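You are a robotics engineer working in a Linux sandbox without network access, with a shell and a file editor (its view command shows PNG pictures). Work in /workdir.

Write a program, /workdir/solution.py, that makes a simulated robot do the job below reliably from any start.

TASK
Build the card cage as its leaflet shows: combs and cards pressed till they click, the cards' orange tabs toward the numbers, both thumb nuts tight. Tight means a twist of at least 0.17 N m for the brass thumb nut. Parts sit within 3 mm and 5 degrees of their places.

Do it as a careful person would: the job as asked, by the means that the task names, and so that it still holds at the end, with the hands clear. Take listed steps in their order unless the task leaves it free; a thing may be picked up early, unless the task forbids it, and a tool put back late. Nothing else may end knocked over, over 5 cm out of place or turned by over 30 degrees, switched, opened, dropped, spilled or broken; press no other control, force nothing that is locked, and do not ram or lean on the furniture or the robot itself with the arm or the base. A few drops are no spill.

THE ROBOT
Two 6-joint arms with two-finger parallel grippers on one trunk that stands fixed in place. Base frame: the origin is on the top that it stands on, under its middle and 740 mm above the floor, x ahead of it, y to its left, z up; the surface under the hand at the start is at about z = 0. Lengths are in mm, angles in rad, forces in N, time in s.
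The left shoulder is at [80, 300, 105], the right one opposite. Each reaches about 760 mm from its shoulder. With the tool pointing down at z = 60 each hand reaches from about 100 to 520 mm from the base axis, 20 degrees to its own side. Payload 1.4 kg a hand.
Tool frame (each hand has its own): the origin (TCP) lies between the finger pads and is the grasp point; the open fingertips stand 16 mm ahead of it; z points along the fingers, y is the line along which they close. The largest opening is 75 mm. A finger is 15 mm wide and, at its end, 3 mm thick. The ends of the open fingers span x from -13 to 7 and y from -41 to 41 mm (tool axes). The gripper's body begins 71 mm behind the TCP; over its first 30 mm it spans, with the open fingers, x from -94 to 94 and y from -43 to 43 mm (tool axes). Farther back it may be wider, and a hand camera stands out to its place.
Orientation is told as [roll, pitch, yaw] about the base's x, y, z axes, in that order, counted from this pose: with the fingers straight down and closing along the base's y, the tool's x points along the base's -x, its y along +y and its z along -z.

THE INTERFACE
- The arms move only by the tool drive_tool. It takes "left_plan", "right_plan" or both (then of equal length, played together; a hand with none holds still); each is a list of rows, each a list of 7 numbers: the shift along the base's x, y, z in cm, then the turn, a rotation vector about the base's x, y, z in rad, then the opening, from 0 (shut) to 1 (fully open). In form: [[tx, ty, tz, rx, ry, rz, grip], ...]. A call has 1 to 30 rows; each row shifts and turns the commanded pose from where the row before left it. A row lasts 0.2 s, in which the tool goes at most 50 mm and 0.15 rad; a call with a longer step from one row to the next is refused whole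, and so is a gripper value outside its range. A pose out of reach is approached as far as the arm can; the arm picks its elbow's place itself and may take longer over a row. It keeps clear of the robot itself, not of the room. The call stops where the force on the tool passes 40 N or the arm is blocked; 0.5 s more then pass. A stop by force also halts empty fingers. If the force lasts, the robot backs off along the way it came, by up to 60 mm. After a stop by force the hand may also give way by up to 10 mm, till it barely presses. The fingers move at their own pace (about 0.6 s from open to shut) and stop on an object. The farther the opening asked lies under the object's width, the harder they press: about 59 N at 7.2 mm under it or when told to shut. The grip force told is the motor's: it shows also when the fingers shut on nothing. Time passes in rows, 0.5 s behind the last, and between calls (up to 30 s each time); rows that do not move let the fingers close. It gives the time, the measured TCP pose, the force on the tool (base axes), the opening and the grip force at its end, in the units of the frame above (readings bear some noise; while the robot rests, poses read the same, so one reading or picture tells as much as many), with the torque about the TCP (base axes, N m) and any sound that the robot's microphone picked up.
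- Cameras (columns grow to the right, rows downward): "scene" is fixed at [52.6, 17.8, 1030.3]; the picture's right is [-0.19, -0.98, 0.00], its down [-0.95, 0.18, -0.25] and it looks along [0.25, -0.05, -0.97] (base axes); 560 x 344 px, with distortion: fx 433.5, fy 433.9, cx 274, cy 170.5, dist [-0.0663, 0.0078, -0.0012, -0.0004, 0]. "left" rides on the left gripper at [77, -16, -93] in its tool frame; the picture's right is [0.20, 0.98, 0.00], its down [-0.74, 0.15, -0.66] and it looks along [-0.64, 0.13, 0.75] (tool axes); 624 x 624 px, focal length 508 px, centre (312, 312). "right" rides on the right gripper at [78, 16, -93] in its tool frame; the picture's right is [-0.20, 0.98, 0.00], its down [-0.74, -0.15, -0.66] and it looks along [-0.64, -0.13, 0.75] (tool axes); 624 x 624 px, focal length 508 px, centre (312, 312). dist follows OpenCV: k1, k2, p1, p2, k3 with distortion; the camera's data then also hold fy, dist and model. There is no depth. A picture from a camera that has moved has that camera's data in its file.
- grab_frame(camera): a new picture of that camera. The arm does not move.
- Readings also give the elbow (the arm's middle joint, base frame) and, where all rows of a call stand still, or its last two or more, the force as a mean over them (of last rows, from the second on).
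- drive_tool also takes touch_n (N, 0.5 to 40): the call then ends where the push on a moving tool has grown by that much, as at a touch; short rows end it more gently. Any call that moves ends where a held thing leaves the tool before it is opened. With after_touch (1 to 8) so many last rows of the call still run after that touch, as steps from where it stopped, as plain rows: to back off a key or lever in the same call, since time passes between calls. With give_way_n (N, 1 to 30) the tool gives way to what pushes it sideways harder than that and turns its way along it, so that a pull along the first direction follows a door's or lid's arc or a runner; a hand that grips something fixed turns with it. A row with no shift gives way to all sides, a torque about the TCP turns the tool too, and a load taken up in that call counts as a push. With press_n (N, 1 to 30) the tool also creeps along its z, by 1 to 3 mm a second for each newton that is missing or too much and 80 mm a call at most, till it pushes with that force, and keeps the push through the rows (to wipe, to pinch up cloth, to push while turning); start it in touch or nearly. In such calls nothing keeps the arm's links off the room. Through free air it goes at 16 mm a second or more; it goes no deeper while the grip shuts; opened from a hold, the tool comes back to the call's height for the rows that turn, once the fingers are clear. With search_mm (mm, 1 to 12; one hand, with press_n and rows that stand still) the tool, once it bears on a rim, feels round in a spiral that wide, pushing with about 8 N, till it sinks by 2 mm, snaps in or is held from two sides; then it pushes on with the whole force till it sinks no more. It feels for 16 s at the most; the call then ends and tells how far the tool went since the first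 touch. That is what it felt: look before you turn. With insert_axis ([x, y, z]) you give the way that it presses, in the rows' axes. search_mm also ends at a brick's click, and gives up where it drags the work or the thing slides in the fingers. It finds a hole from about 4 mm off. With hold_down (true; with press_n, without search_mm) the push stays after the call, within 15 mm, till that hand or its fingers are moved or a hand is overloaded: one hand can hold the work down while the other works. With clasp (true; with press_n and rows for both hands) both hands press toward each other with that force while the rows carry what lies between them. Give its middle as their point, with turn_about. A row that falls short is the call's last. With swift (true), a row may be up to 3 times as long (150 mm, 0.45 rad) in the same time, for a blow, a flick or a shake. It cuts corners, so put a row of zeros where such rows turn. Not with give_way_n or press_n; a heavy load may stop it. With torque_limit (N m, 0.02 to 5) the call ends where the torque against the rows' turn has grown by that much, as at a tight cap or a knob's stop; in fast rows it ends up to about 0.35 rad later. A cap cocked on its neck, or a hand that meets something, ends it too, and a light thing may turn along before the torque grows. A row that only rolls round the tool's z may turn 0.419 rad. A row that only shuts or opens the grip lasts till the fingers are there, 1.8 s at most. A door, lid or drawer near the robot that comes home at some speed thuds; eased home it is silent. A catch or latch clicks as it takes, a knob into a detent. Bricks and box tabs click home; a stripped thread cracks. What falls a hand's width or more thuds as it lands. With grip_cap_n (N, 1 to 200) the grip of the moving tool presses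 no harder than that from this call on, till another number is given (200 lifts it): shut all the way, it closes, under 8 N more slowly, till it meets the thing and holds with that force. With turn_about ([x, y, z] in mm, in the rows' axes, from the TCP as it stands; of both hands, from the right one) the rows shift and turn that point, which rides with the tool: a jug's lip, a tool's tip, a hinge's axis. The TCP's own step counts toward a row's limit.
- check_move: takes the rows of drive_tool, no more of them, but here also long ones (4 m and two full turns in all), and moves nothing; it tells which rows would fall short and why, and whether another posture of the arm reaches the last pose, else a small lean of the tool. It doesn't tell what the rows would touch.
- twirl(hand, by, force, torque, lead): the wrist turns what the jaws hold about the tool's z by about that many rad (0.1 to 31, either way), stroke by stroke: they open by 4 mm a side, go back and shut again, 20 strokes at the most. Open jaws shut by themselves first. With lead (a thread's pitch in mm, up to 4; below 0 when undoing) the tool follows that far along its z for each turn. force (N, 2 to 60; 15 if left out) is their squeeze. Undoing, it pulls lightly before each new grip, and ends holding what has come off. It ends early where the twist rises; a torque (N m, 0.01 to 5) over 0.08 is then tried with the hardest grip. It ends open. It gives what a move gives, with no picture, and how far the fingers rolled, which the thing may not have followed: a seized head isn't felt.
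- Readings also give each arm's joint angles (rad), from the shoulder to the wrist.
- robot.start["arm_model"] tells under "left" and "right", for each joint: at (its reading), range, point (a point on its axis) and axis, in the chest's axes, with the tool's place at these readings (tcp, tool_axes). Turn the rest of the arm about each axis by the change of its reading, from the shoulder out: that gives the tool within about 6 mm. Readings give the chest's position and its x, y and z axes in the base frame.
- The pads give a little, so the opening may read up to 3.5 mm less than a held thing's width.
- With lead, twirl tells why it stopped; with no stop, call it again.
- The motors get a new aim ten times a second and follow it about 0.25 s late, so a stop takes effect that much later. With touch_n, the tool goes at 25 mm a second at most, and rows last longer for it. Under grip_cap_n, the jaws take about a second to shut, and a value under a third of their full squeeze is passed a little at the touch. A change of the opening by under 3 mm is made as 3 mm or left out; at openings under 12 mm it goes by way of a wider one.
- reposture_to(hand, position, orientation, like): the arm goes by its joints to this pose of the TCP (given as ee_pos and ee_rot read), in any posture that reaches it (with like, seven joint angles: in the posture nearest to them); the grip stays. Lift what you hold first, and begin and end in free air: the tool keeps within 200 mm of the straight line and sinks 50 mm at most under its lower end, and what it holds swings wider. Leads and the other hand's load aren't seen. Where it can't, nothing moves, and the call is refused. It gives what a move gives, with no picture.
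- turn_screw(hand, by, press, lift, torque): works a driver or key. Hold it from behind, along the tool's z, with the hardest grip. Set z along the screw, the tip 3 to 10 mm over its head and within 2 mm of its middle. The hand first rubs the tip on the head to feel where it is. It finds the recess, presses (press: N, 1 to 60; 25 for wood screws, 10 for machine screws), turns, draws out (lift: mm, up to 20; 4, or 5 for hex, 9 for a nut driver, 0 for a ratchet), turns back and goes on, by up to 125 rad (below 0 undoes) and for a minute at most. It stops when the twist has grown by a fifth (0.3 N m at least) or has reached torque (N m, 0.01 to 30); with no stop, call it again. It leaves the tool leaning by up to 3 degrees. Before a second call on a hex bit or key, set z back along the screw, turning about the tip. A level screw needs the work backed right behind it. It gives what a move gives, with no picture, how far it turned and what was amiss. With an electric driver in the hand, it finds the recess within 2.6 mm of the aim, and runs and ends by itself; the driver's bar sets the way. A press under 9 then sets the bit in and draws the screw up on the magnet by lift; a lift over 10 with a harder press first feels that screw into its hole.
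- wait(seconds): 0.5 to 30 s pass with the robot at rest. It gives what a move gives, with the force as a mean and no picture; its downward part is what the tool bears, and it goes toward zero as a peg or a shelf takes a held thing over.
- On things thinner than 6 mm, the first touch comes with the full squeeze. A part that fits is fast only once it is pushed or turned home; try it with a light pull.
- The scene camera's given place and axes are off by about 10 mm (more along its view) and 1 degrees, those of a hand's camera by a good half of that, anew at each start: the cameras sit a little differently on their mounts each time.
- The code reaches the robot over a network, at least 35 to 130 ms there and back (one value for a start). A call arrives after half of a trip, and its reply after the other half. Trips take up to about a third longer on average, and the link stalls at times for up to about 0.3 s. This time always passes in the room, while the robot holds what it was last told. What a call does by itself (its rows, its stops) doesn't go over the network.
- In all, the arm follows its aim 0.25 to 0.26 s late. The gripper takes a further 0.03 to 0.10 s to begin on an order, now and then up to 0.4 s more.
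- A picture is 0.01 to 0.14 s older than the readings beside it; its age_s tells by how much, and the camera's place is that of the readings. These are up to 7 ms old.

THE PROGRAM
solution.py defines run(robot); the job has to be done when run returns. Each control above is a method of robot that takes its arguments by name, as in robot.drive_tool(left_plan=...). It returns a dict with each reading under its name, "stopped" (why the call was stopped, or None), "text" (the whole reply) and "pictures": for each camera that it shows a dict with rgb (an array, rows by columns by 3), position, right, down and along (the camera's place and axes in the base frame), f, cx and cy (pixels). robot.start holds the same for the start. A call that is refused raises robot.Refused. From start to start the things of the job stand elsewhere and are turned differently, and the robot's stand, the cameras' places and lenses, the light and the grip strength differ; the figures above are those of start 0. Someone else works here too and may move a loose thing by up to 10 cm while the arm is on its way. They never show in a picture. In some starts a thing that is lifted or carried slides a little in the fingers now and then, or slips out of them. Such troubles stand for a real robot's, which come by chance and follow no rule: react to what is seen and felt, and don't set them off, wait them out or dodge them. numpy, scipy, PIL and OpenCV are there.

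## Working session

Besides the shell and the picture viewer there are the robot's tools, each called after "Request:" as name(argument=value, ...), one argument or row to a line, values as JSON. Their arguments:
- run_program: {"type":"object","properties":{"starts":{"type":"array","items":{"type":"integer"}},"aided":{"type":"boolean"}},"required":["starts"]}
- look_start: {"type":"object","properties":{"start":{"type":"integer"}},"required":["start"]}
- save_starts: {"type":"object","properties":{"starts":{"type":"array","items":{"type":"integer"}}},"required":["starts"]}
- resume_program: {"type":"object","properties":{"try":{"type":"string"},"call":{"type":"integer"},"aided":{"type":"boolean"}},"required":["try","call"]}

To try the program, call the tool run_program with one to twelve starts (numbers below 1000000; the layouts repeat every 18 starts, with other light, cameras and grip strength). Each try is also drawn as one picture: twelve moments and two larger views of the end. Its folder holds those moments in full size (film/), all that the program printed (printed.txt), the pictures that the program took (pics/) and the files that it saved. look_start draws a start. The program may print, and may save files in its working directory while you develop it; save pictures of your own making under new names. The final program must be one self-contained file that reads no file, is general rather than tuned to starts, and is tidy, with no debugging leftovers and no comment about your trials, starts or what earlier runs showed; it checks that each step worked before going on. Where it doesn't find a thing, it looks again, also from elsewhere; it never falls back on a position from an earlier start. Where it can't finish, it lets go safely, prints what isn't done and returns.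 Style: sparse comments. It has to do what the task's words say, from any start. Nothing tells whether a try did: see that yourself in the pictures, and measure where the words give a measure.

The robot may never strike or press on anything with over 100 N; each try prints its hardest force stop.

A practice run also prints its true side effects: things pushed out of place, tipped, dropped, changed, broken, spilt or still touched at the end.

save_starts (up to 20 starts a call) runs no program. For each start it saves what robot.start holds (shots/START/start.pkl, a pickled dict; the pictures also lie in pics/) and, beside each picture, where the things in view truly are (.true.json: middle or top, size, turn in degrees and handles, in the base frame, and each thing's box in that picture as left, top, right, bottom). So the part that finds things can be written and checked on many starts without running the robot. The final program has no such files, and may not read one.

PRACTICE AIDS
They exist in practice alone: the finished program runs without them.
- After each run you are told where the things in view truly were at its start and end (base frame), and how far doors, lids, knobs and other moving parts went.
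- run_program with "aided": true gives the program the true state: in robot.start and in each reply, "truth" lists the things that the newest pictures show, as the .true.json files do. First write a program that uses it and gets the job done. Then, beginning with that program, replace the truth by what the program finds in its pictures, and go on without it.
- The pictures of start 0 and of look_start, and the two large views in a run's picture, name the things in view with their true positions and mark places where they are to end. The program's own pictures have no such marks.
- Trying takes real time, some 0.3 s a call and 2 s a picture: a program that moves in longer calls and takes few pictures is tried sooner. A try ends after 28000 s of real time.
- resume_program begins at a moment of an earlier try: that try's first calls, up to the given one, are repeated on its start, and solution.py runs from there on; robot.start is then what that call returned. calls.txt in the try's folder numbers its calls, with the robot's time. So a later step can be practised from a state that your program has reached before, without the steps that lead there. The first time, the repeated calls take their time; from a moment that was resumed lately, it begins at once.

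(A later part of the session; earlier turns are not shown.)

```bash
cd /workdir && ls -la lib dev && wc -l lib/*.py dev/*.py
```

```text
dev:
total 184
drwxr-xr-x  2 agent agent  4096 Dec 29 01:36 .
drwxr-xr-x 11 agent agent  4096 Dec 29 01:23 ..
-rw-r--r--  1 agent agent  2049 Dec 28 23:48 arm0.py
-rw-r--r--  1 agent agent  2323 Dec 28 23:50 ba0.py
-rw-r--r--  1 agent agent  2020 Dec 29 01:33 c1.py
-rw-r--r--  1 agent agent   986 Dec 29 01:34 c2.py
-rw-r--r--  1 agent agent  1284 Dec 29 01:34 c3.py
-rw-r--r--  1 agent agent   717 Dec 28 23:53 col0.py
-rw-r--r--  1 agent agent  1642 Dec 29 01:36 d1.py
-rw-r--r--  1 agent agent  3408 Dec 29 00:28 dv.py
-rw-r--r--  1 agent agent  1446 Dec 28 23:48 e1.py
-rw-r--r--  1 agent agent  1935 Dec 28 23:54 e2.py
-rw-r--r--  1 agent agent  1739 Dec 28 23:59 e3.py
-rw-r--r--  1 agent agent  1004 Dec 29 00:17 e4.py
-rw-r--r--  1 agent agent  2019 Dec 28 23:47 kin.py
-rw-r--r--  1 agent agent   823 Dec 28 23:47 kin0.py
-rw-r--r--  1 agent agent  2377 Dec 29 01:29 log.py
-rw-r--r--  1 agent agent   306 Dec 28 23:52 mod0.py
-rwxr-xr-x  1 agent agent   161 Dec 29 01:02 p.sh
-rw-r--r--  1 agent agent  1236 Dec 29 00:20 plot.py
-rw-r--r--  1 agent agent  2530 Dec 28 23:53 refine.py
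-rw-r--r--  1 agent agent  1311 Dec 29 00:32 sh.py
-rw-r--r--  1 agent agent   975 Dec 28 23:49 show.py
-rw-r--r--  1 agent agent  2595 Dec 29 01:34 sv.py
-rw-r--r--  1 agent agent  1033 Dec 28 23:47 t1.py
-rw-r--r--  1 agent agent   712 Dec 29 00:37 t10.py
-rw-r--r--  1 agent agent   750 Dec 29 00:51 t11.py
-rw-r--r--  1 agent agent   779 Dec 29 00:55 t12.py
-rw-r--r--  1 agent agent  1598 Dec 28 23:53 t2.py
-rw-r--r--  1 agent agent  1040 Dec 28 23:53 t3.py
-rw-r--r--  1 agent agent  1274 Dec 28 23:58 t4.py
-rw-r--r--  1 agent agent  2710 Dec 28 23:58 t5.py
-rw-r--r--  1 agent agent  4017 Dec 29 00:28 t6.py
-rw-r--r--  1 agent agent  2094 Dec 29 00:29 t7.py
-rw-r--r--  1 agent agent  1260 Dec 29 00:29 t8.py
-rw-r--r--  1 agent agent  2035 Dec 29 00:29 t9.py
-rw-r--r--  1 agent agent  9237 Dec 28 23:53 vis.py
-rw-r--r--  1 agent agent  2297 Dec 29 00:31 x0.py
-rw-r--r--  1 agent agent   959 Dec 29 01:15 x1.py
-rw-r--r--  1 agent agent 10841 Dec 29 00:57 x2.py
-rw-r--r--  1 agent agent  2975 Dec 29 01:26 x3.py
-rw-r--r--  1 agent agent   645 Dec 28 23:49 zoom.py

lib:
total 68
drwxr-xr-x  2 agent agent  4096 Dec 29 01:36 .
drwxr-xr-x 11 agent agent  4096 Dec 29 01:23 ..
-rw-r--r--  1 agent agent  3574 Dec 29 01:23 a_base.py
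-rw-r--r--  1 agent agent  1637 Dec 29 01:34 b_colours.py
-rw-r--r--  1 agent agent  3219 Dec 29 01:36 c_shape.py
-rw-r--r--  1 agent agent  6208 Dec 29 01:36 d_parts.py
-rw-r--r--  1 agent agent  8083 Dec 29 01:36 e_vision.py
-rw-r--r--  1 agent agent  4815 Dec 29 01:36 f_find.py
-rw-r--r--  1 agent agent 11142 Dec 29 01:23 g_arm.py
-rw-r--r--  1 agent agent  6810 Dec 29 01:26 h_cell.py
-rw-r--r--  1 agent agent  2302 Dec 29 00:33 i_grasp.py
   132 lib/a_base.py
    38 lib/b_colours.py
    62 lib/c_shape.py
   119 lib/d_parts.py
   166 lib/e_vision.py
    88 lib/f_find.py
   236 lib/g_arm.py
   135 lib/h_cell.py
    48 lib/i_grasp.py
    38 dev/arm0.py
    30 dev/ba0.py
    28 dev/c1.py
    15 dev/c2.py
    20 dev/c3.py
    13 dev/col0.py
    20 dev/d1.py
    58 dev/dv.py
    10 dev/e1.py
    36 dev/e2.py
    26 dev/e3.py
    21 dev/e4.py
    44 dev/kin.py
    17 dev/kin0.py
    53 dev/log.py
     5 dev/mod0.py
    20 dev/plot.py
    44 dev/refine.py
    21 dev/sh.py
    15 dev/show.py
    41 dev/sv.py
    23 dev/t1.py
    11 dev/t10.py
    16 dev/t11.py
    15 dev/t12.py
    28 dev/t2.py
    17 dev/t3.py
    22 dev/t4.py
    41 dev/t5.py
    65 dev/t6.py
    33 dev/t7.py
    20 dev/t8.py
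    35 dev/t9.py
   166 dev/vis.py
    33 dev/x0.py
    18 dev/x1.py
   175 dev/x2.py
    40 dev/x3.py
    11 dev/zoom.py
  2368 total
```

```bash
cd /workdir && cat lib/a_base.py lib/b_colours.py lib/c_shape.py lib/d_parts.py
```

```text
"""Builds the card cage: two combs, seven cards, two pillars, the bar and two thumb nuts."""
import functools
import itertools

import cv2
import numpy as np
from scipy.optimize import linear_sum_assignment
from scipy.spatial import ConvexHull
from scipy.spatial.transform import Rotation

PI = np.pi
UP = np.array([0., 0., 1.])
RNG = np.random.default_rng(1)


class Trouble(Exception):
    """A step did not work out."""


# ---------------------------------------------------------------- geometry

def Rx(a):
    c, s = np.cos(a), np.sin(a)
    return np.array([[1, 0, 0], [0, c, -s], [0, s, c]])


def Ry(a):
    c, s = np.cos(a), np.sin(a)
    return np.array([[c, 0, s], [0, 1, 0], [-s, 0, c]])


def Rz(a):
    c, s = np.cos(a), np.sin(a)
    return np.array([[c, -s, 0], [s, c, 0], [0, 0, 1]])


def T(R=np.eye(3), p=(0, 0, 0)):
    M = np.eye(4)
    M[:3, :3], M[:3, 3] = R, p
    return M


def inv(M):
    return T(M[:3, :3].T, -M[:3, :3].T @ M[:3, 3])


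def at(M, X):
    return np.asarray(X, float) @ M[:3, :3].T + M[:3, 3]


def moved(M, d):
    return T(M[:3, :3], M[:3, 3] + d)


def rotv(w):
    return Rotation.from_rotvec(w).as_matrix()


def nudge(M, d):
    """M shifted by d[:3] and turned about its own origin by d[3:]."""
    return T(rotv(d[3:]) @ M[:3, :3], M[:3, 3] + d[:3])


def gap(A, B):
    """The nudge that takes B to A."""
    return np.r_[A[:3, 3] - B[:3, 3], Rotation.from_matrix(A[:3, :3] @ B[:3, :3].T).as_rotvec()]


def norm(v):
    return np.linalg.norm(v, axis=-1)


def unit(v):
    return v / (norm(v)[..., None] + 1e-12)


def ramp(x, a, b):
    return np.clip((x - a) / (b - a), 0, 1)


def spread(mm, rad):
    return np.diag(np.r_[np.ones(3) * mm, np.ones(3) * rad] ** 2)


# ---------------------------------------------------------------- kinematics

SIGN = {'left': 1, 'right': -1}
DOWN = np.diag([-1., 1, -1])
FLANGE, TCP = Ry(PI / 2), np.array([166.3, 0, -44])
LOW = np.array([-2.5, -1.535, -1.535, -1.535, -1.535, -2.059])
HIGH = np.array([2.5, 2.059, 1.483, 1.535, 1.535, 2.059])


def chain(side, q):
    """The places of shoulder, elbow, forearm root and both wrist joints, and the tool's pose."""
    R = Rz(q[0])
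    shoulder = np.array([60, 300 * SIGN[side], 105.]) + 20 * R[:, 0]
    R = R @ Ry(q[1])
    elbow = shoulder + 264 * R[:, 2]
    R = R @ Ry(q[2])
    root = elbow + R @ [40, 0, 60]
    wrist = root + 205 * R[:, 0]
    R = R @ Ry(q[3])
    swivel = wrist + 74 * R[:, 0]
    R = R @ Rz(q[4]) @ Rx(q[5])
    return np.array([shoulder, elbow, root, wrist, swivel]), T(R @ FLANGE, swivel + R @ TCP)


def fk(side, q):
    return chain(side, q)[1]


def ik(side, M):
    """Joint angles for a tool pose; NaN where it is out of reach."""
    R = M[:3, :3] @ FLANGE.T
    w = M[:3, 3] - R @ TCP - [60, 300 * SIGN[side], 105.]
    q1 = np.arctan2(w[1], w[0])
    Q = Rz(-q1) @ R
    pitch = np.arctan2(-Q[2, 0], Q[0, 0])
    r, z = np.hypot(w[0], w[1]) - 20 - 74 * np.cos(pitch), w[2] + 74 * np.sin(pitch)
    upper, fore, d = 264., np.hypot(245, 60), np.hypot(r, z)
    if not 60 < d < upper + fore - 5:
        return np.full(6, np.nan)
    q2 = np.arctan2(r, z) - np.arccos((upper ** 2 + d ** 2 - fore ** 2) / (2 * upper * d))
    q3 = PI / 2 + np.arctan2(60, 245) - np.arccos((upper ** 2 + fore ** 2 - d ** 2) / (2 * upper * fore))
    return np.array([q1, q2, q3, pitch - q2 - q3, np.arcsin(np.clip(Q[1, 0], -1, 1)), np.arctan2(-Q[1, 2], Q[1, 1])])


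def leeway(q):
    """How far joint angles stay from their limits."""
    return -1. if np.isnan(q).any() else min(np.min(q - LOW), np.min(HIGH - q))

# ---------------------------------------------------------------- colours

# Per colour, with the table top as grey of brightness 1: hue and its tolerance in degrees,
# then the ramps (from, to) of saturation and of brightness that rise into it and fall out of it.
PALETTE = {
    'other': (0, 999, (-2, -1, 8, 9), (-2, -1, 8, 9)),
    'green': (143, 28, (.07, .18, 8, 9), (.03, .08, 8, 9)),
    'black': (0, 999, (-2, -1, .2, .35), (-2, -1, .45, .65)),
    'grey': (0, 999, (-2, -1, .1, .18), (.25, .42, 8, 9)),
    'cream': (45, 32, (.025, .05, .18, .28), (.2, .35, 8, 9)),
    'paper': (40, 35, (.025, .045, .16, .26), (.5, .8, 8, 9)),
    'white': (50, 45, (.012, .03, .12, .2), (.25, .42, 8, 9)),
    'brass': (44, 16, (.13, .28, 8, 9), (.08, .16, 8, 9)),
    'orange': (23, 13, (.3, .5, 8, 9), (.15, .3, 8, 9)),
    'red': (3, 14, (.25, .45, 8, 9), (.05, .12, 8, 9)),
    'yellow': (46, 13, (.2, .38, 8, 9), (.1, .2, 8, 9)),
    'blue': (225, 22, (.1, .25, 8, 9), (.06, .14, 8, 9)),
}
CODE = {name: k for k, name in enumerate(PALETTE)}
HIDDEN, NOTHING = -2, -1


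def tone(rgb):
    """Hue, saturation and brightness."""
    r, g, b = rgb[..., 0], rgb[..., 1], rgb[..., 2]
    value = (r + g + b) / 3
    x, y = r - (g + b) / 2, (g - b) * .866
    return np.degrees(np.arctan2(y, x)), np.hypot(x, y) / (value + .05) * 2 / 3, value


def likeness(code, tones):
    hue, tolerance, *ramps = list(PALETTE.values())[code]
    like = ramp(np.abs((tones[0] - hue + 180) % 360 - 180), tolerance * 1.2, tolerance * .7)
    for x, (a, b, c, d) in zip(tones[1:], ramps):
        like = like * ramp(x, a, b) * ramp(x, d, c)
    return like


# ---------------------------------------------------------------- shapes

def box(x, y, z):
    return np.array(list(itertools.product(x, y, z)), float)


def rod(x, y, r, z, n=24):
    turns = (np.arange(n) + .5) * 2 * PI / n
    return np.array([[x + r * np.cos(a), y + r * np.sin(a), h] for a in turns for h in z])


def hole(x, y, z, r, colour, n=10):
    """Outline points of a dark hole in a face that looks up (z above 0) or down."""
    turns = np.arange(n) * 2 * PI / n
    return [[x + r * c, y + r * s, z, -s, c, 0, 0, 0, 1 if z > 0 else -1, -c, -s, 0, CODE[colour], CODE['other']]
            for c, s in zip(np.cos(turns), np.sin(turns))]


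class Shape:
    """Convex solids (corners, colour), points along their edges, and boxes that enclose them."""

    def __init__(self, solids, marks=(), step=3., bulk=None):
        self.solids = solids
        self.corners = np.vstack([V for V, _ in solids])
        self.low, self.high = self.corners.min(0), self.corners.max(0)
        self.middle = (self.low + self.high) / 2
        self.bulk = [(T(p=(V.min(0) + V.max(0)) / 2), np.ptp(V, axis=0) / 2) for V in bulk or [self.corners]]
        self.parts, rows = [], list(marks)
        for V, colour in solids:
            hull, code = ConvexHull(V), CODE.get(colour, HIDDEN)
            self.parts.append((np.unique(hull.equations.round(5), axis=0), code, V.mean(0), norm(V - V.mean(0)).max()))
            for i, k in np.ndindex(hull.neighbors.shape if colour not in (None, 'grey') else (0, 0)):
                n1, n2 = hull.equations[[i, hull.neighbors[i, k]], :3]
                if hull.neighbors[i, k] > i and n1 @ n2 < .9995:
                    a, b = V[np.delete(hull.simplices[i], k)]
                    n = max(1, int(norm(b - a) / step))
                    rows += [[*(a + (b - a) * (m + .5) / n), *unit(b - a), *n1, *n2, code, NOTHING] for m in range(n)]
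        rows = np.array(rows).reshape(-1, 14)
        self.P, self.tangent, self.n1, self.n2 = (rows[:, k:k + 3] for k in (0, 3, 6, 9))
        self.inside, self.outside = rows[:, 12].astype(int), rows[:, 13].astype(int)

    def balls(self):
        """Points along the edges of the enclosing box, as balls of no radius."""
        rim = box(*[np.linspace(a, b, int((b - a) / 7) + 2) for a, b in zip(self.low, self.high)])
        rim = rim[((rim == self.low) | (rim == self.high)).sum(1) >= 2]
        return np.c_[rim, np.zeros(len(rim))]

    def cast(self, eye, D):
        """Distance along each ray to the first solid, and that solid's colour."""
        far, colour = np.full(len(D), np.inf), np.full(len(D), NOTHING)
        for E, code, centre, radius in self.parts:
            near = np.nonzero((centre - eye) @ (centre - eye) - (D @ (centre - eye)) ** 2 < radius ** 2)[0]
            if len(near):
                rate = D[near] @ E[:, :3].T
                t = -(E[:, :3] @ eye + E[:, 3]) / np.where(np.abs(rate) < 1e-9, 1e-9, rate)
                enter, leave = np.where(rate < 0, t, 0).max(1), np.where(rate >= 0, t, np.inf).min(1)
                hit = (enter < leave) & (enter < far[near])
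                far[near[hit]], colour[near[hit]] = enter[hit], code
        return far, colour


# The cage's frame lies on its board, with slot 1 toward +y and the numbers toward -x.
# A part's frame lies at the middle of its underside and is turned as in the finished cage.
BOARD, PITCH, PIN_X, PIN_Y, STUD_Y, STUD_TOP = 11.6, 28., 41., 101., 124., 86.
CARDS = ['red', 'black', 'green', 'green', 'blue', 'yellow', 'white']


def cage_shape():
    sockets = [box((-33.2, 25.3), (k * PITCH - 4.4, k * PITCH + 4.4), (0, 12)) for k in range(-3, 4)]
    pins = [rod(x, y, 1.6, (0, 11), 4) for x in (PIN_X, -PIN_X) for y in (PIN_Y, -PIN_Y)]
    studs = [rod(0, y, r, z, 8) for y in (STUD_Y, -STUD_Y) for r, z in ((2.2, (0, STUD_TOP)), (6, (-6, 0)))]
    board, spacer = (box((-51.8, 51.8), (-111.9, 111.9), z) for z in ((-1.06, 0), (-6, -1.06)))
    plate = box((-62, 62), (-138, 138), (-BOARD, -6))
    solids = [(board, 'green'), (plate, 'grey')] + [(V, 'black') for V in [spacer] + sockets]
    return Shape(solids + [(V, None) for V in pins + studs], step=4,
                 bulk=[plate, np.vstack([board, spacer]), np.vstack(sockets)] + pins + studs)


def comb_shape():
    solids = [box((-6, 6), (-106.1, 106.1), (0, 8.1))]
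    slits = [-97.3] + [k * PITCH for k in range(-3, 4)] + [97.3]
    for a, b in zip(slits, slits[1:]):
        solids.append(np.vstack([box((-6, 6), (a + 1.2, b - 1.2), (8, 31.1)), box((-6, 6), (a + 3.8, b - 3.8), [35.2])]))
    holes = [mark for y in (PIN_Y, -PIN_Y) for z in (0, 8.1) for mark in hole(0, y, z, 1.9, 'cream')]
    return Shape([(V, 'cream') for V in solids], holes, 2.5)


def card_solids(colour):
    return [(box((-43.7, 43.7), (-.8, .8), (7.3, 63)), colour), (box((-30, 22), (-.8, .8), (0, 7.3)), 'other'),
            (box((-43.8, -34.2), (-2, 2), (55, 63.1)), 'orange'), (box((-30, 30), (-3.5, -.8), (14, 44)), None)]


def holder_solids():
    return [(box((-37.7, 37.7), (-8.7, 8.7), (-5, 7)), 'black'), (box((-37.7, -28), (-8.7, 8.7), (7, 20)), 'black'),
            (box((28, 37.7), (-8.7, 8.7), (7, 20)), 'black')]


def bar_shape():
    V = np.vstack([box((-10, 10), (-132, 132), (0, 8.2)), box((-8, 8), (-134.1, 134.1), (0, 8.2))])
    return Shape([(V, 'red')], hole(0, STUD_Y, 8.2, 2.7, 'red') + hole(0, -STUD_Y, 8.2, 2.7, 'red'))


def finger_solids():
    """The finger on the tool's +y side, its pad at y = 0."""
    levels = [box(x, y, [z]) for x, y, z in (((-6, 7.1), (-.3, 2.7), 16), ((-28.9, 7.1), (0, 7.5), -10.5),
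                                             ((-51, 7.1), (2.3, 17.7), -35), ((-82, 7.1), (3, 30), -60))]
    return [(np.vstack(pair), None) for pair in zip(levels, levels[1:])]


def finger_outline(width):
    """The edges of both fingers that the hand's camera sees against the background."""
    corners = np.array([[-50.95, 2.31, -35], [-6.05, -.29, 14.98], [7.11, -.29, 16], [7.11, 2.74, 16],
                        [7.05, 7.5, -10.54], [7.1, 17.66, -35]]) + [0, width / 2, 0]
    outward = np.array([[0, -1, 0], [0, -1, 0], [0, 0, 1], [0, 1, 0], [0, 1, 0]])
    marks = [[*(a + (b - a) * (k + 1) / (n + 1)) * flip, *unit(b - a) * flip, .64, 0, -.75, *out * flip, CODE['black'], 0]
             for flip in ([1, 1, 1], [1, -1, 1])
             for a, b, out, n in zip(corners, corners[1:], outward, (40, 5, 2, 12, 24)) for k in range(n)]
    return Shape([(box((-1, 1), (-1, 1), (-1, 1)), None)], marks)


CAGE, COMB, BAR = cage_shape(), comb_shape(), bar_shape()
CARD = {colour: Shape(card_solids(colour), step=2) for colour in CARDS}
HOLDER = Shape(holder_solids())
PILLAR = Shape([(rod(0, 0, 7.45, (0, 68.3)), 'brass')], hole(0, 0, 68.3, 2.5, 'brass'), 2)
PEG = Shape([(rod(0, 0, 12.9, (-4, 0)), 'black'), (rod(0, 0, 2, (0, 13), 4), None)],
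            bulk=[box((-12, 12), (-12, 12), (-4, 0)), box((-2, 2), (-2, 2), (0, 13))])
NUT = Shape([(rod(0, 0, 12.4, (0, 13), 36), 'brass')], hole(0, 0, 13, 2.45, 'brass'), 2)
LEAFLET = Shape([(np.array([[x, y, z] for y in (-210, 210) for x, z in ((-96, 0), (96, 0), (0, 265))]), 'paper')], step=8)
LEAFLET.bulk = [(T(Ry(s * .348), [-s * 29, 0, 126]), np.array([20, 210, 141.])) for s in (1, -1)]
TRAY = Shape([(box((-45, 45), (-45, 45), (0, 22)), 'red')], step=4)
REST = Shape([(box((-16, 16), (-5, 5), (0, 9)), 'black')], step=2)
FINGER = Shape(finger_solids())
PALM = Shape([(box((-100, 8), (-50, 50), (-100, -60)), None), (box((-84, -4), (-40, 40), (-200, -100)), None)])
CAMERA = Shape([(box((50, 115), (-40, 40), (-135, -70)), None), (box((-4, 60), (-14, 14), (-135, -100)), None)])
LINK = Shape([(box((-45, 45), (-45, 45), (-45, 305)), None)])
STANDS = [box((15, 105), (y - 45, y + 45), (0, 70)) for y in (300, -300)]
STANDS += [box((20, 100), (y - 102, y + 102), (0, 4)) for y in (300, -300)]
STANDS += [box((-90, 42), (-48, 48), (0, 40)), box((-70, 15), (-28, 28), (0, 900))]
TRUNK = Shape([(V, None) for V in STANDS], bulk=STANDS)
MIRROR = np.diag([1., -1, 1, 1])


def hand_covers(tool, width):
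    apart = T(p=[0, width / 2, 0])
    return [(FINGER, tool @ apart), (FINGER, tool @ MIRROR @ apart), (PALM, tool)]


def link_cover(a, b):
    along = unit(b - a)
    across = unit(np.cross(along, UP + [1e-6, 0, 0]))
    return LINK, T(np.array([across, np.cross(along, across), along]).T, a)


def finger_balls():
    balls = []
    for z in (14.5, 11, 7, 3, -2, -8, -15, -23, -33, -45, -59):
        r = np.interp(-z, (-16, 10.5, 35, 60), (1.5, 3.8, 8.9, 15))
        back = np.interp(-z, (-16, 35, 71), (-6, -51, -94))
        balls += [[x, r, z, r] for x in np.linspace(7.1 - r, back + r, int((7 - back) / (1.6 * r + 1.5)) + 1)]
    return np.array(balls)


FINGER_BALLS = finger_balls()
HAND_BALLS = np.array([[x, y, -82, 15] for x in (-80, -56, -32, -8) for y in (-36, -12, 12, 36)]
                      + [[-44, 0, z, 34] for z in (-110, -135, -160)] + [[-78, 0, -108, 20]]
                      + [[x, 0, -122 + x / 4, 13] for x in (-5, 15, 35, 55)] + [[84, 0, -101, 36]], float)


class Thing:
    """Something in the room; `seat` is the cage-frame pose that a part is to end in."""

    def __init__(self, name, shape, M, kind=None):
        self.name, self.shape, self.M, self.kind = name, shape, M, kind
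        self.seat, self.stand, self.done = None, None, False

    @property
    def centre(self):
        return at(self.M, self.shape.middle)
```

```bash
cd /workdir && cat lib/e_vision.py lib/f_find.py
```

```text
# ---------------------------------------------------------------- pictures

def camera_pose(picture):
    axes = np.array([picture['right'], picture['down'], picture['along']]).T
    return T(Rotation.from_matrix(axes).as_matrix(), picture['position'])


class View:
    """A picture with its camera's pose; `covers` are the (shape, pose) pairs of the robot that hide part of it."""

    def __init__(self, picture, C, white, covers=()):
        self.picture, self.C, self.white, self.covers = picture, C, white, list(covers)
        self.f, self.c = picture['f'], np.array([picture['cx'], picture['cy']]) - .5
        self.rgb = cv2.GaussianBlur(picture['rgb'].astype(np.float32), (0, 0), .7) / np.float32(white)
        self.size = np.array(self.rgb.shape[1::-1])

    @property
    def eye(self):
        return self.C[:3, 3]

    def project(self, X):
        local = (X - self.eye) @ self.C[:3, :3]
        return local[..., :2] / np.maximum(local[..., 2:], 1) * self.f + self.c

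    def rays(self, U):
        flat = (np.asarray(U, float) - self.c) / self.f
        return unit(np.concatenate([flat, np.ones_like(flat[..., :1])], -1)) @ self.C[:3, :3].T

    def sample(self, U):
        U = U.astype(np.float32)
        return cv2.remap(self.rgb, U[..., 0], U[..., 1], cv2.INTER_LINEAR, borderMode=cv2.BORDER_REPLICATE)

    def tones(self):
        return tone(cv2.resize(self.rgb, None, fx=.5, fy=.5, interpolation=cv2.INTER_AREA))

    def within(self, U, rim=3):
        return ((U > rim) & (U < self.size - 1 - rim)).all(-1)


def cast(things, eye, D):
    far, colour = np.full(len(D), np.inf), np.full(len(D), NOTHING)
    for shape, M in things:
        t, code = shape.cast(at(inv(M), eye), D @ M[:3, :3])
        hit = t < far
        far[hit], colour[hit] = t[hit], code[hit]
    return far, colour


def outline(view, shape, M, others):
    """The points of a shape's outline that a view should show, their normals, and the colours on both sides."""
    eye = at(inv(M), view.eye) - shape.P
    d1, d2, mark = (eye * shape.n1).sum(1), (eye * shape.n2).sum(1), shape.outside >= 0
    X = at(M, shape.P)
    U = view.project(X)
    i = np.nonzero(np.where(mark, d1 > .3 * norm(eye), d1 * d2 < 0) & view.within(U, 4))[0]
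    X, U, mark = X[i], U[i], mark[i]
    if not len(i):
        return i, U, i, i
    N = unit(view.project(X + .3 * shape.tangent[i] @ M[:3, :3].T) - U)[:, ::-1] * [-1, 1]
    out = np.where(mark[:, None], shape.n2[i], shape.n1[i] + shape.n2[i]) @ M[:3, :3].T
    N *= np.where(((view.project(X + .1 * out) - U) * N).sum(1) < 0, -1, 1)[:, None]
    rays = view.rays(np.vstack([U + k * N for k in (0, -1.5, 1.5, 3)]))
    far, colour = (a.reshape(4, -1) for a in cast([(shape, M), *others, *view.covers], view.eye, rays))
    distance = norm(X - view.eye)
    outside = np.where(mark, shape.outside[i], colour[2])
    ok = (far[0] > distance - .7) & (far[2:] > distance - 4).all(0) & (colour[:2] != HIDDEN).all(0)
    ok &= mark | (colour[1] == shape.inside[i]) & (outside != shape.inside[i])
    return i[ok], N[ok], shape.inside[i][ok], np.maximum(outside[ok], 0)


def edges(view, U, N, inside, outside, reach):
    """For each point, the offsets along its normal and how much each looks like the expected edge."""
    t = np.arange(-reach - 3, reach + 4)
    line = U[:, None] + t[:, None] * N[:, None]
    P = sum(view.sample(line + k * (N[:, ::-1] * [1, -1])[:, None]) for k in (-1.2, 0, 1.2)) / 3
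    g = norm(P[:, :-2] - P[:, 2:])
    a, b, c = g[:, 1:-3], g[:, 2:-2], g[:, 3:-1]
    before, after = (P[:, :-6] + P[:, 1:-5]) / 2, (P[:, 6:] + P[:, 5:-1]) / 2
    q = np.zeros_like(b)
    for k, m in set(zip(inside, outside)):
        rows = (inside == k) & (outside == m)
        inner, outer = tone(before[rows]), tone(after[rows])
        q[rows] = likeness(k, inner) * likeness(m, outer) * (1 - .8 * likeness(k, outer) * (k != CODE['other']))
    q *= (b >= a) & (b > c) & view.within(line[:, 3:-3], 2)
    faint = .012 + .03 * P[:, 3:-3].mean(-1)
    return t[3:-3] + np.clip(.5 * (a - c) / np.minimum(a - 2 * b + c, -1e-6), -.5, .5), q * b * b / (b * b + faint ** 2)


class Fit:
    """A shape's pose from its edges in some views, with M0 and cov as what was known before."""

    def __init__(self, shape, M0, cov, views, others=(), reach=(12, 6, 3), start=None):
        M, W0 = M0 if start is None else start, np.linalg.inv(cov)
        H, self.found, self.count, self.trace = W0, 0, 0, {}
        for R in reach:
            data = []
            for view in views:
                i, N, inside, outside = outline(view, shape, M, others)
                if len(i) > 2:
                    U = view.project(at(M, shape.P[i]))
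                    data.append((view, shape.P[i], N, U, *edges(view, U, N, inside, outside, R)))
            for sigma in np.maximum(R * np.array([.7, .5, .35, .25, .17]), .7):
                H, g, self.found, self.count = W0.copy(), -W0 @ gap(M, M0), 0, 0
                for view, P, N, U, t, q in data:
                    X = at(M, P)
                    V = view.project(X)
                    r = t - ((V - U) * N).sum(1)[:, None]
                    w = q * np.exp(-.5 * (r / sigma) ** 2)
                    r, w = (w * r).sum(1) / (w.sum(1) + 1e-9), w.sum(1) / (w.sum(1) + .15)
                    G = np.stack([((view.project(X + .1 * e) - V) * N).sum(1) * 10 for e in np.eye(3)], 1)
                    J = np.hstack([G, np.cross(X - M[:3, 3], G)])
                    weighted = J.T * w / (1.5 ** 2 + (sigma / 2) ** 2)
                    H += weighted @ J
                    g += weighted @ r
                    self.found += (w > .5).sum()
                    self.count += len(w)
                    self.trace[id(view)] = (V, N, r, w, P)  # dev
                M = nudge(M, np.linalg.solve(H, g))
        self.M, self.cov, self.share = M, np.linalg.inv(H), self.found / max(self.count, 1)


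def shifts(shape, M, view, others, radius, most=1):
    """The picture shifts, within a radius, that best lay a shape's outline on edges."""
    i, N, inside, outside = outline(view, shape, M, others)
    if len(i) < 6:
        return [np.zeros(2)]
    q = edges(view, view.project(at(M, shape.P[i])), N, inside, outside, int(radius * 1.42) + 2)[1]
    q = cv2.GaussianBlur(cv2.dilate(q, np.ones((1, 3))), (0, 1), 2)
    S = np.array(list(itertools.product(range(-radius, radius + 1, 2), repeat=2)), float)
    score = q[np.arange(len(i)), np.rint(S @ N.T).astype(int) + q.shape[1] // 2].mean(1)
    best = []
    for _ in range(most):
        best.append(S[score.argmax()])
        score[norm(S - best[-1]) < 12] = 0
    return best


def slid(M, shape, view, pixels):
    """M moved across a view by so many pixels."""
    depth = (at(M, shape.middle) - view.eye) @ view.C[:3, 2]
    return moved(M, view.C[:3, :2] @ (pixels / view.f) * depth)


def search(shape, M, cov, view, others):
    """The best fit in one view, looked for as widely as the doubt about the pose asks."""
    doubt = np.sqrt(cov.diagonal()[:3].sum()) * view.f / norm(at(M, shape.middle) - view.eye)
    if doubt < 7:
        return Fit(shape, M, cov, [view], others, (9, 5, 3))
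    starts = [slid(M, shape, view, s) for s in shifts(shape, M, view, others, int(min(80, doubt * 2)), 4)]
    starts += [starts[0] @ T(p=[0, y, 0]) for y in (PITCH, -PITCH) if doubt > 30]
    return max((Fit(shape, M, cov, [view], others, (16, 9, 5, 3), start) for start in starts), key=lambda fit: fit.found)


def table_white(views):
    """The colour of the lit table top in front of the robot."""
    grid, found = box(np.arange(60, 330, 6), np.arange(-340, 340, 6), [0]), []
    for view in views:
        U = view.project(grid)
        free = view.within(U) & np.isinf(cast(view.covers, view.eye, unit(grid - view.eye))[0])
        found += list(view.picture['rgb'][tuple(np.rint(U[free]).astype(int).T[::-1])] + .1)
    value = np.mean(found, 1)
    hues = np.array(found) / value[:, None]
    return hues[(norm(hues - np.median(hues, 0)) < .05) & (value > 60)].mean(0) * np.percentile(value, 65)


# ---------------------------------------------------------------- finding things

GRID = 2.5
CAMERA_DOUBT = spread(2.2, .008)


def refine(shape, M, cov, views, others, most=4):
    """Fits a shape in the views that show it best, each with its own camera error; gives pose and share found."""
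    def worth(view):
        return len(outline(view, shape, M, others)[0]) / norm(at(M, shape.middle) - view.eye) ** 1.5

    near = [view for view in views if view.within(view.project(at(M, shape.corners[::3]))).any()]
    found, count = 0, 20
    for view in sorted(near, key=worth, reverse=True)[:most]:
        S = cov + CAMERA_DOUBT
        fit = search(shape, M, S, view, others)
        found, count = found + fit.found, count + fit.count
        if fit.share > .5:
            gain = cov @ np.linalg.inv(S)
            M, cov = nudge(M, gain @ gap(fit.M, M)), cov - gain @ (S - fit.cov) @ gain.T
    return M, found / count


class Plan:
    """A patch of the table seen from above: maps of how well some views agree on a colour at a height."""

    def __init__(self, views, low, high, scenery):
        self.views, self.low, self.known = views, np.array(low, float), {}
        self.size = tuple(((np.array(high) - low) / GRID).astype(int)[::-1])
        self.ground = np.stack(np.meshgrid(*map(np.arange, self.size))[::-1], -1) * GRID + self.low
        for view in views:
            self.known[view] = (np.full(156 * 156, np.inf), np.full(156 * 156, NOTHING))
            self.cover(view.covers, [view])
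        self.cover(scenery)

    def cover(self, things, views=None):
        """Notes known things, which hide what lies behind them and explain their own colour."""
        self.layers = {}
        for view in views or self.views:
            pixels = (np.stack(np.meshgrid(np.arange(156), np.arange(156)), -1).reshape(-1, 2) + .5) * view.size / 156 - .5
            (far, colour), (nearest, colours) = cast(things, view.eye, view.rays(pixels)), self.known[view]
            colours[far < nearest] = colour[far < nearest]
            np.minimum(nearest, far, out=nearest)

    def layer(self, code, z):
        if (code, z) not in self.layers:
            X, total, weight = np.dstack([self.ground, np.full(self.size[::-1], z)]).astype(np.float32), 0, .5
            for view in self.views:
                far, colour = (a.reshape(156, 156) for a in self.known[view])
                far = cv2.erode(np.where(colour == code, 0, np.minimum(far, 900)).astype(np.float32), np.ones((3, 3)))
                U = ((view.project(X) + .5) / view.size).astype(np.float32)
                like, far = (cv2.remap(a, U * len(a) - .5, None, cv2.INTER_LINEAR)
                             for a in (likeness(code, view.tones).astype(np.float32), far))
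                distance = norm(X - view.eye)
                trust = (distance < far + 9) * ramp(distance, 750, 250)
                total, weight = total + trust * like, weight + trust
            self.layers[code, z] = (total / weight).astype(np.float32)
        return self.layers[code, z]

    def candidates(self, shape, rest, turns, most):
        """The best poses, with their scores, for a shape that rests in a given way and is turned by one of `turns`."""
        corners = at(rest, shape.corners)
        low, high = corners.min(0), corners.max(0)
        reach = np.arange(-(n := int(norm(corners[:, :2]).max() / GRID) + 5), n + 1) * GRID
        slices = []
        for share in (.6,) if high[2] - low[2] < 25 else (.3, .6, .93):
            z = round(low[2] + share * (high[2] - low[2]))
            X = at(inv(rest), box(reach, reach, [z]))
            masks = {}
            for E, code, _, _ in shape.parts:
                masks[code] = masks.get(code, False) | ((X @ E[:, :3].T + E[:, 3]).max(1) < 1.4).reshape(len(reach), -1)
            for code, mask in masks.items():
                if code > 0 and code != CODE['grey'] and mask.any():
                    inner, outer = (cv2.dilate(np.float32(mask), np.ones((k, k))) for k in (3, 9))
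                    slices.append((self.layer(code, z), np.float32(mask / mask.sum() - .6 * (outer - inner) / (outer - inner).sum())))
        scores = []
        for turn in turns:
            A = cv2.getRotationMatrix2D((n, n), np.degrees(turn), 1)
            scores.append(sum(cv2.filter2D(layer, -1, cv2.warpAffine(kernel, A, kernel.shape), borderType=cv2.BORDER_CONSTANT)
                              for layer, kernel in slices) / len(slices))
        best, turn, found = np.max(scores, 0), np.argmax(scores, 0), []
        for _ in range(most):
            spot = np.unravel_index(best.argmax(), best.shape)
            found.append((best[spot], T(Rz(turns[turn[spot]]), [*self.ground[spot], 0]) @ rest))
            best[norm(self.ground - self.ground[spot]) < 16] = 0
        return found
```

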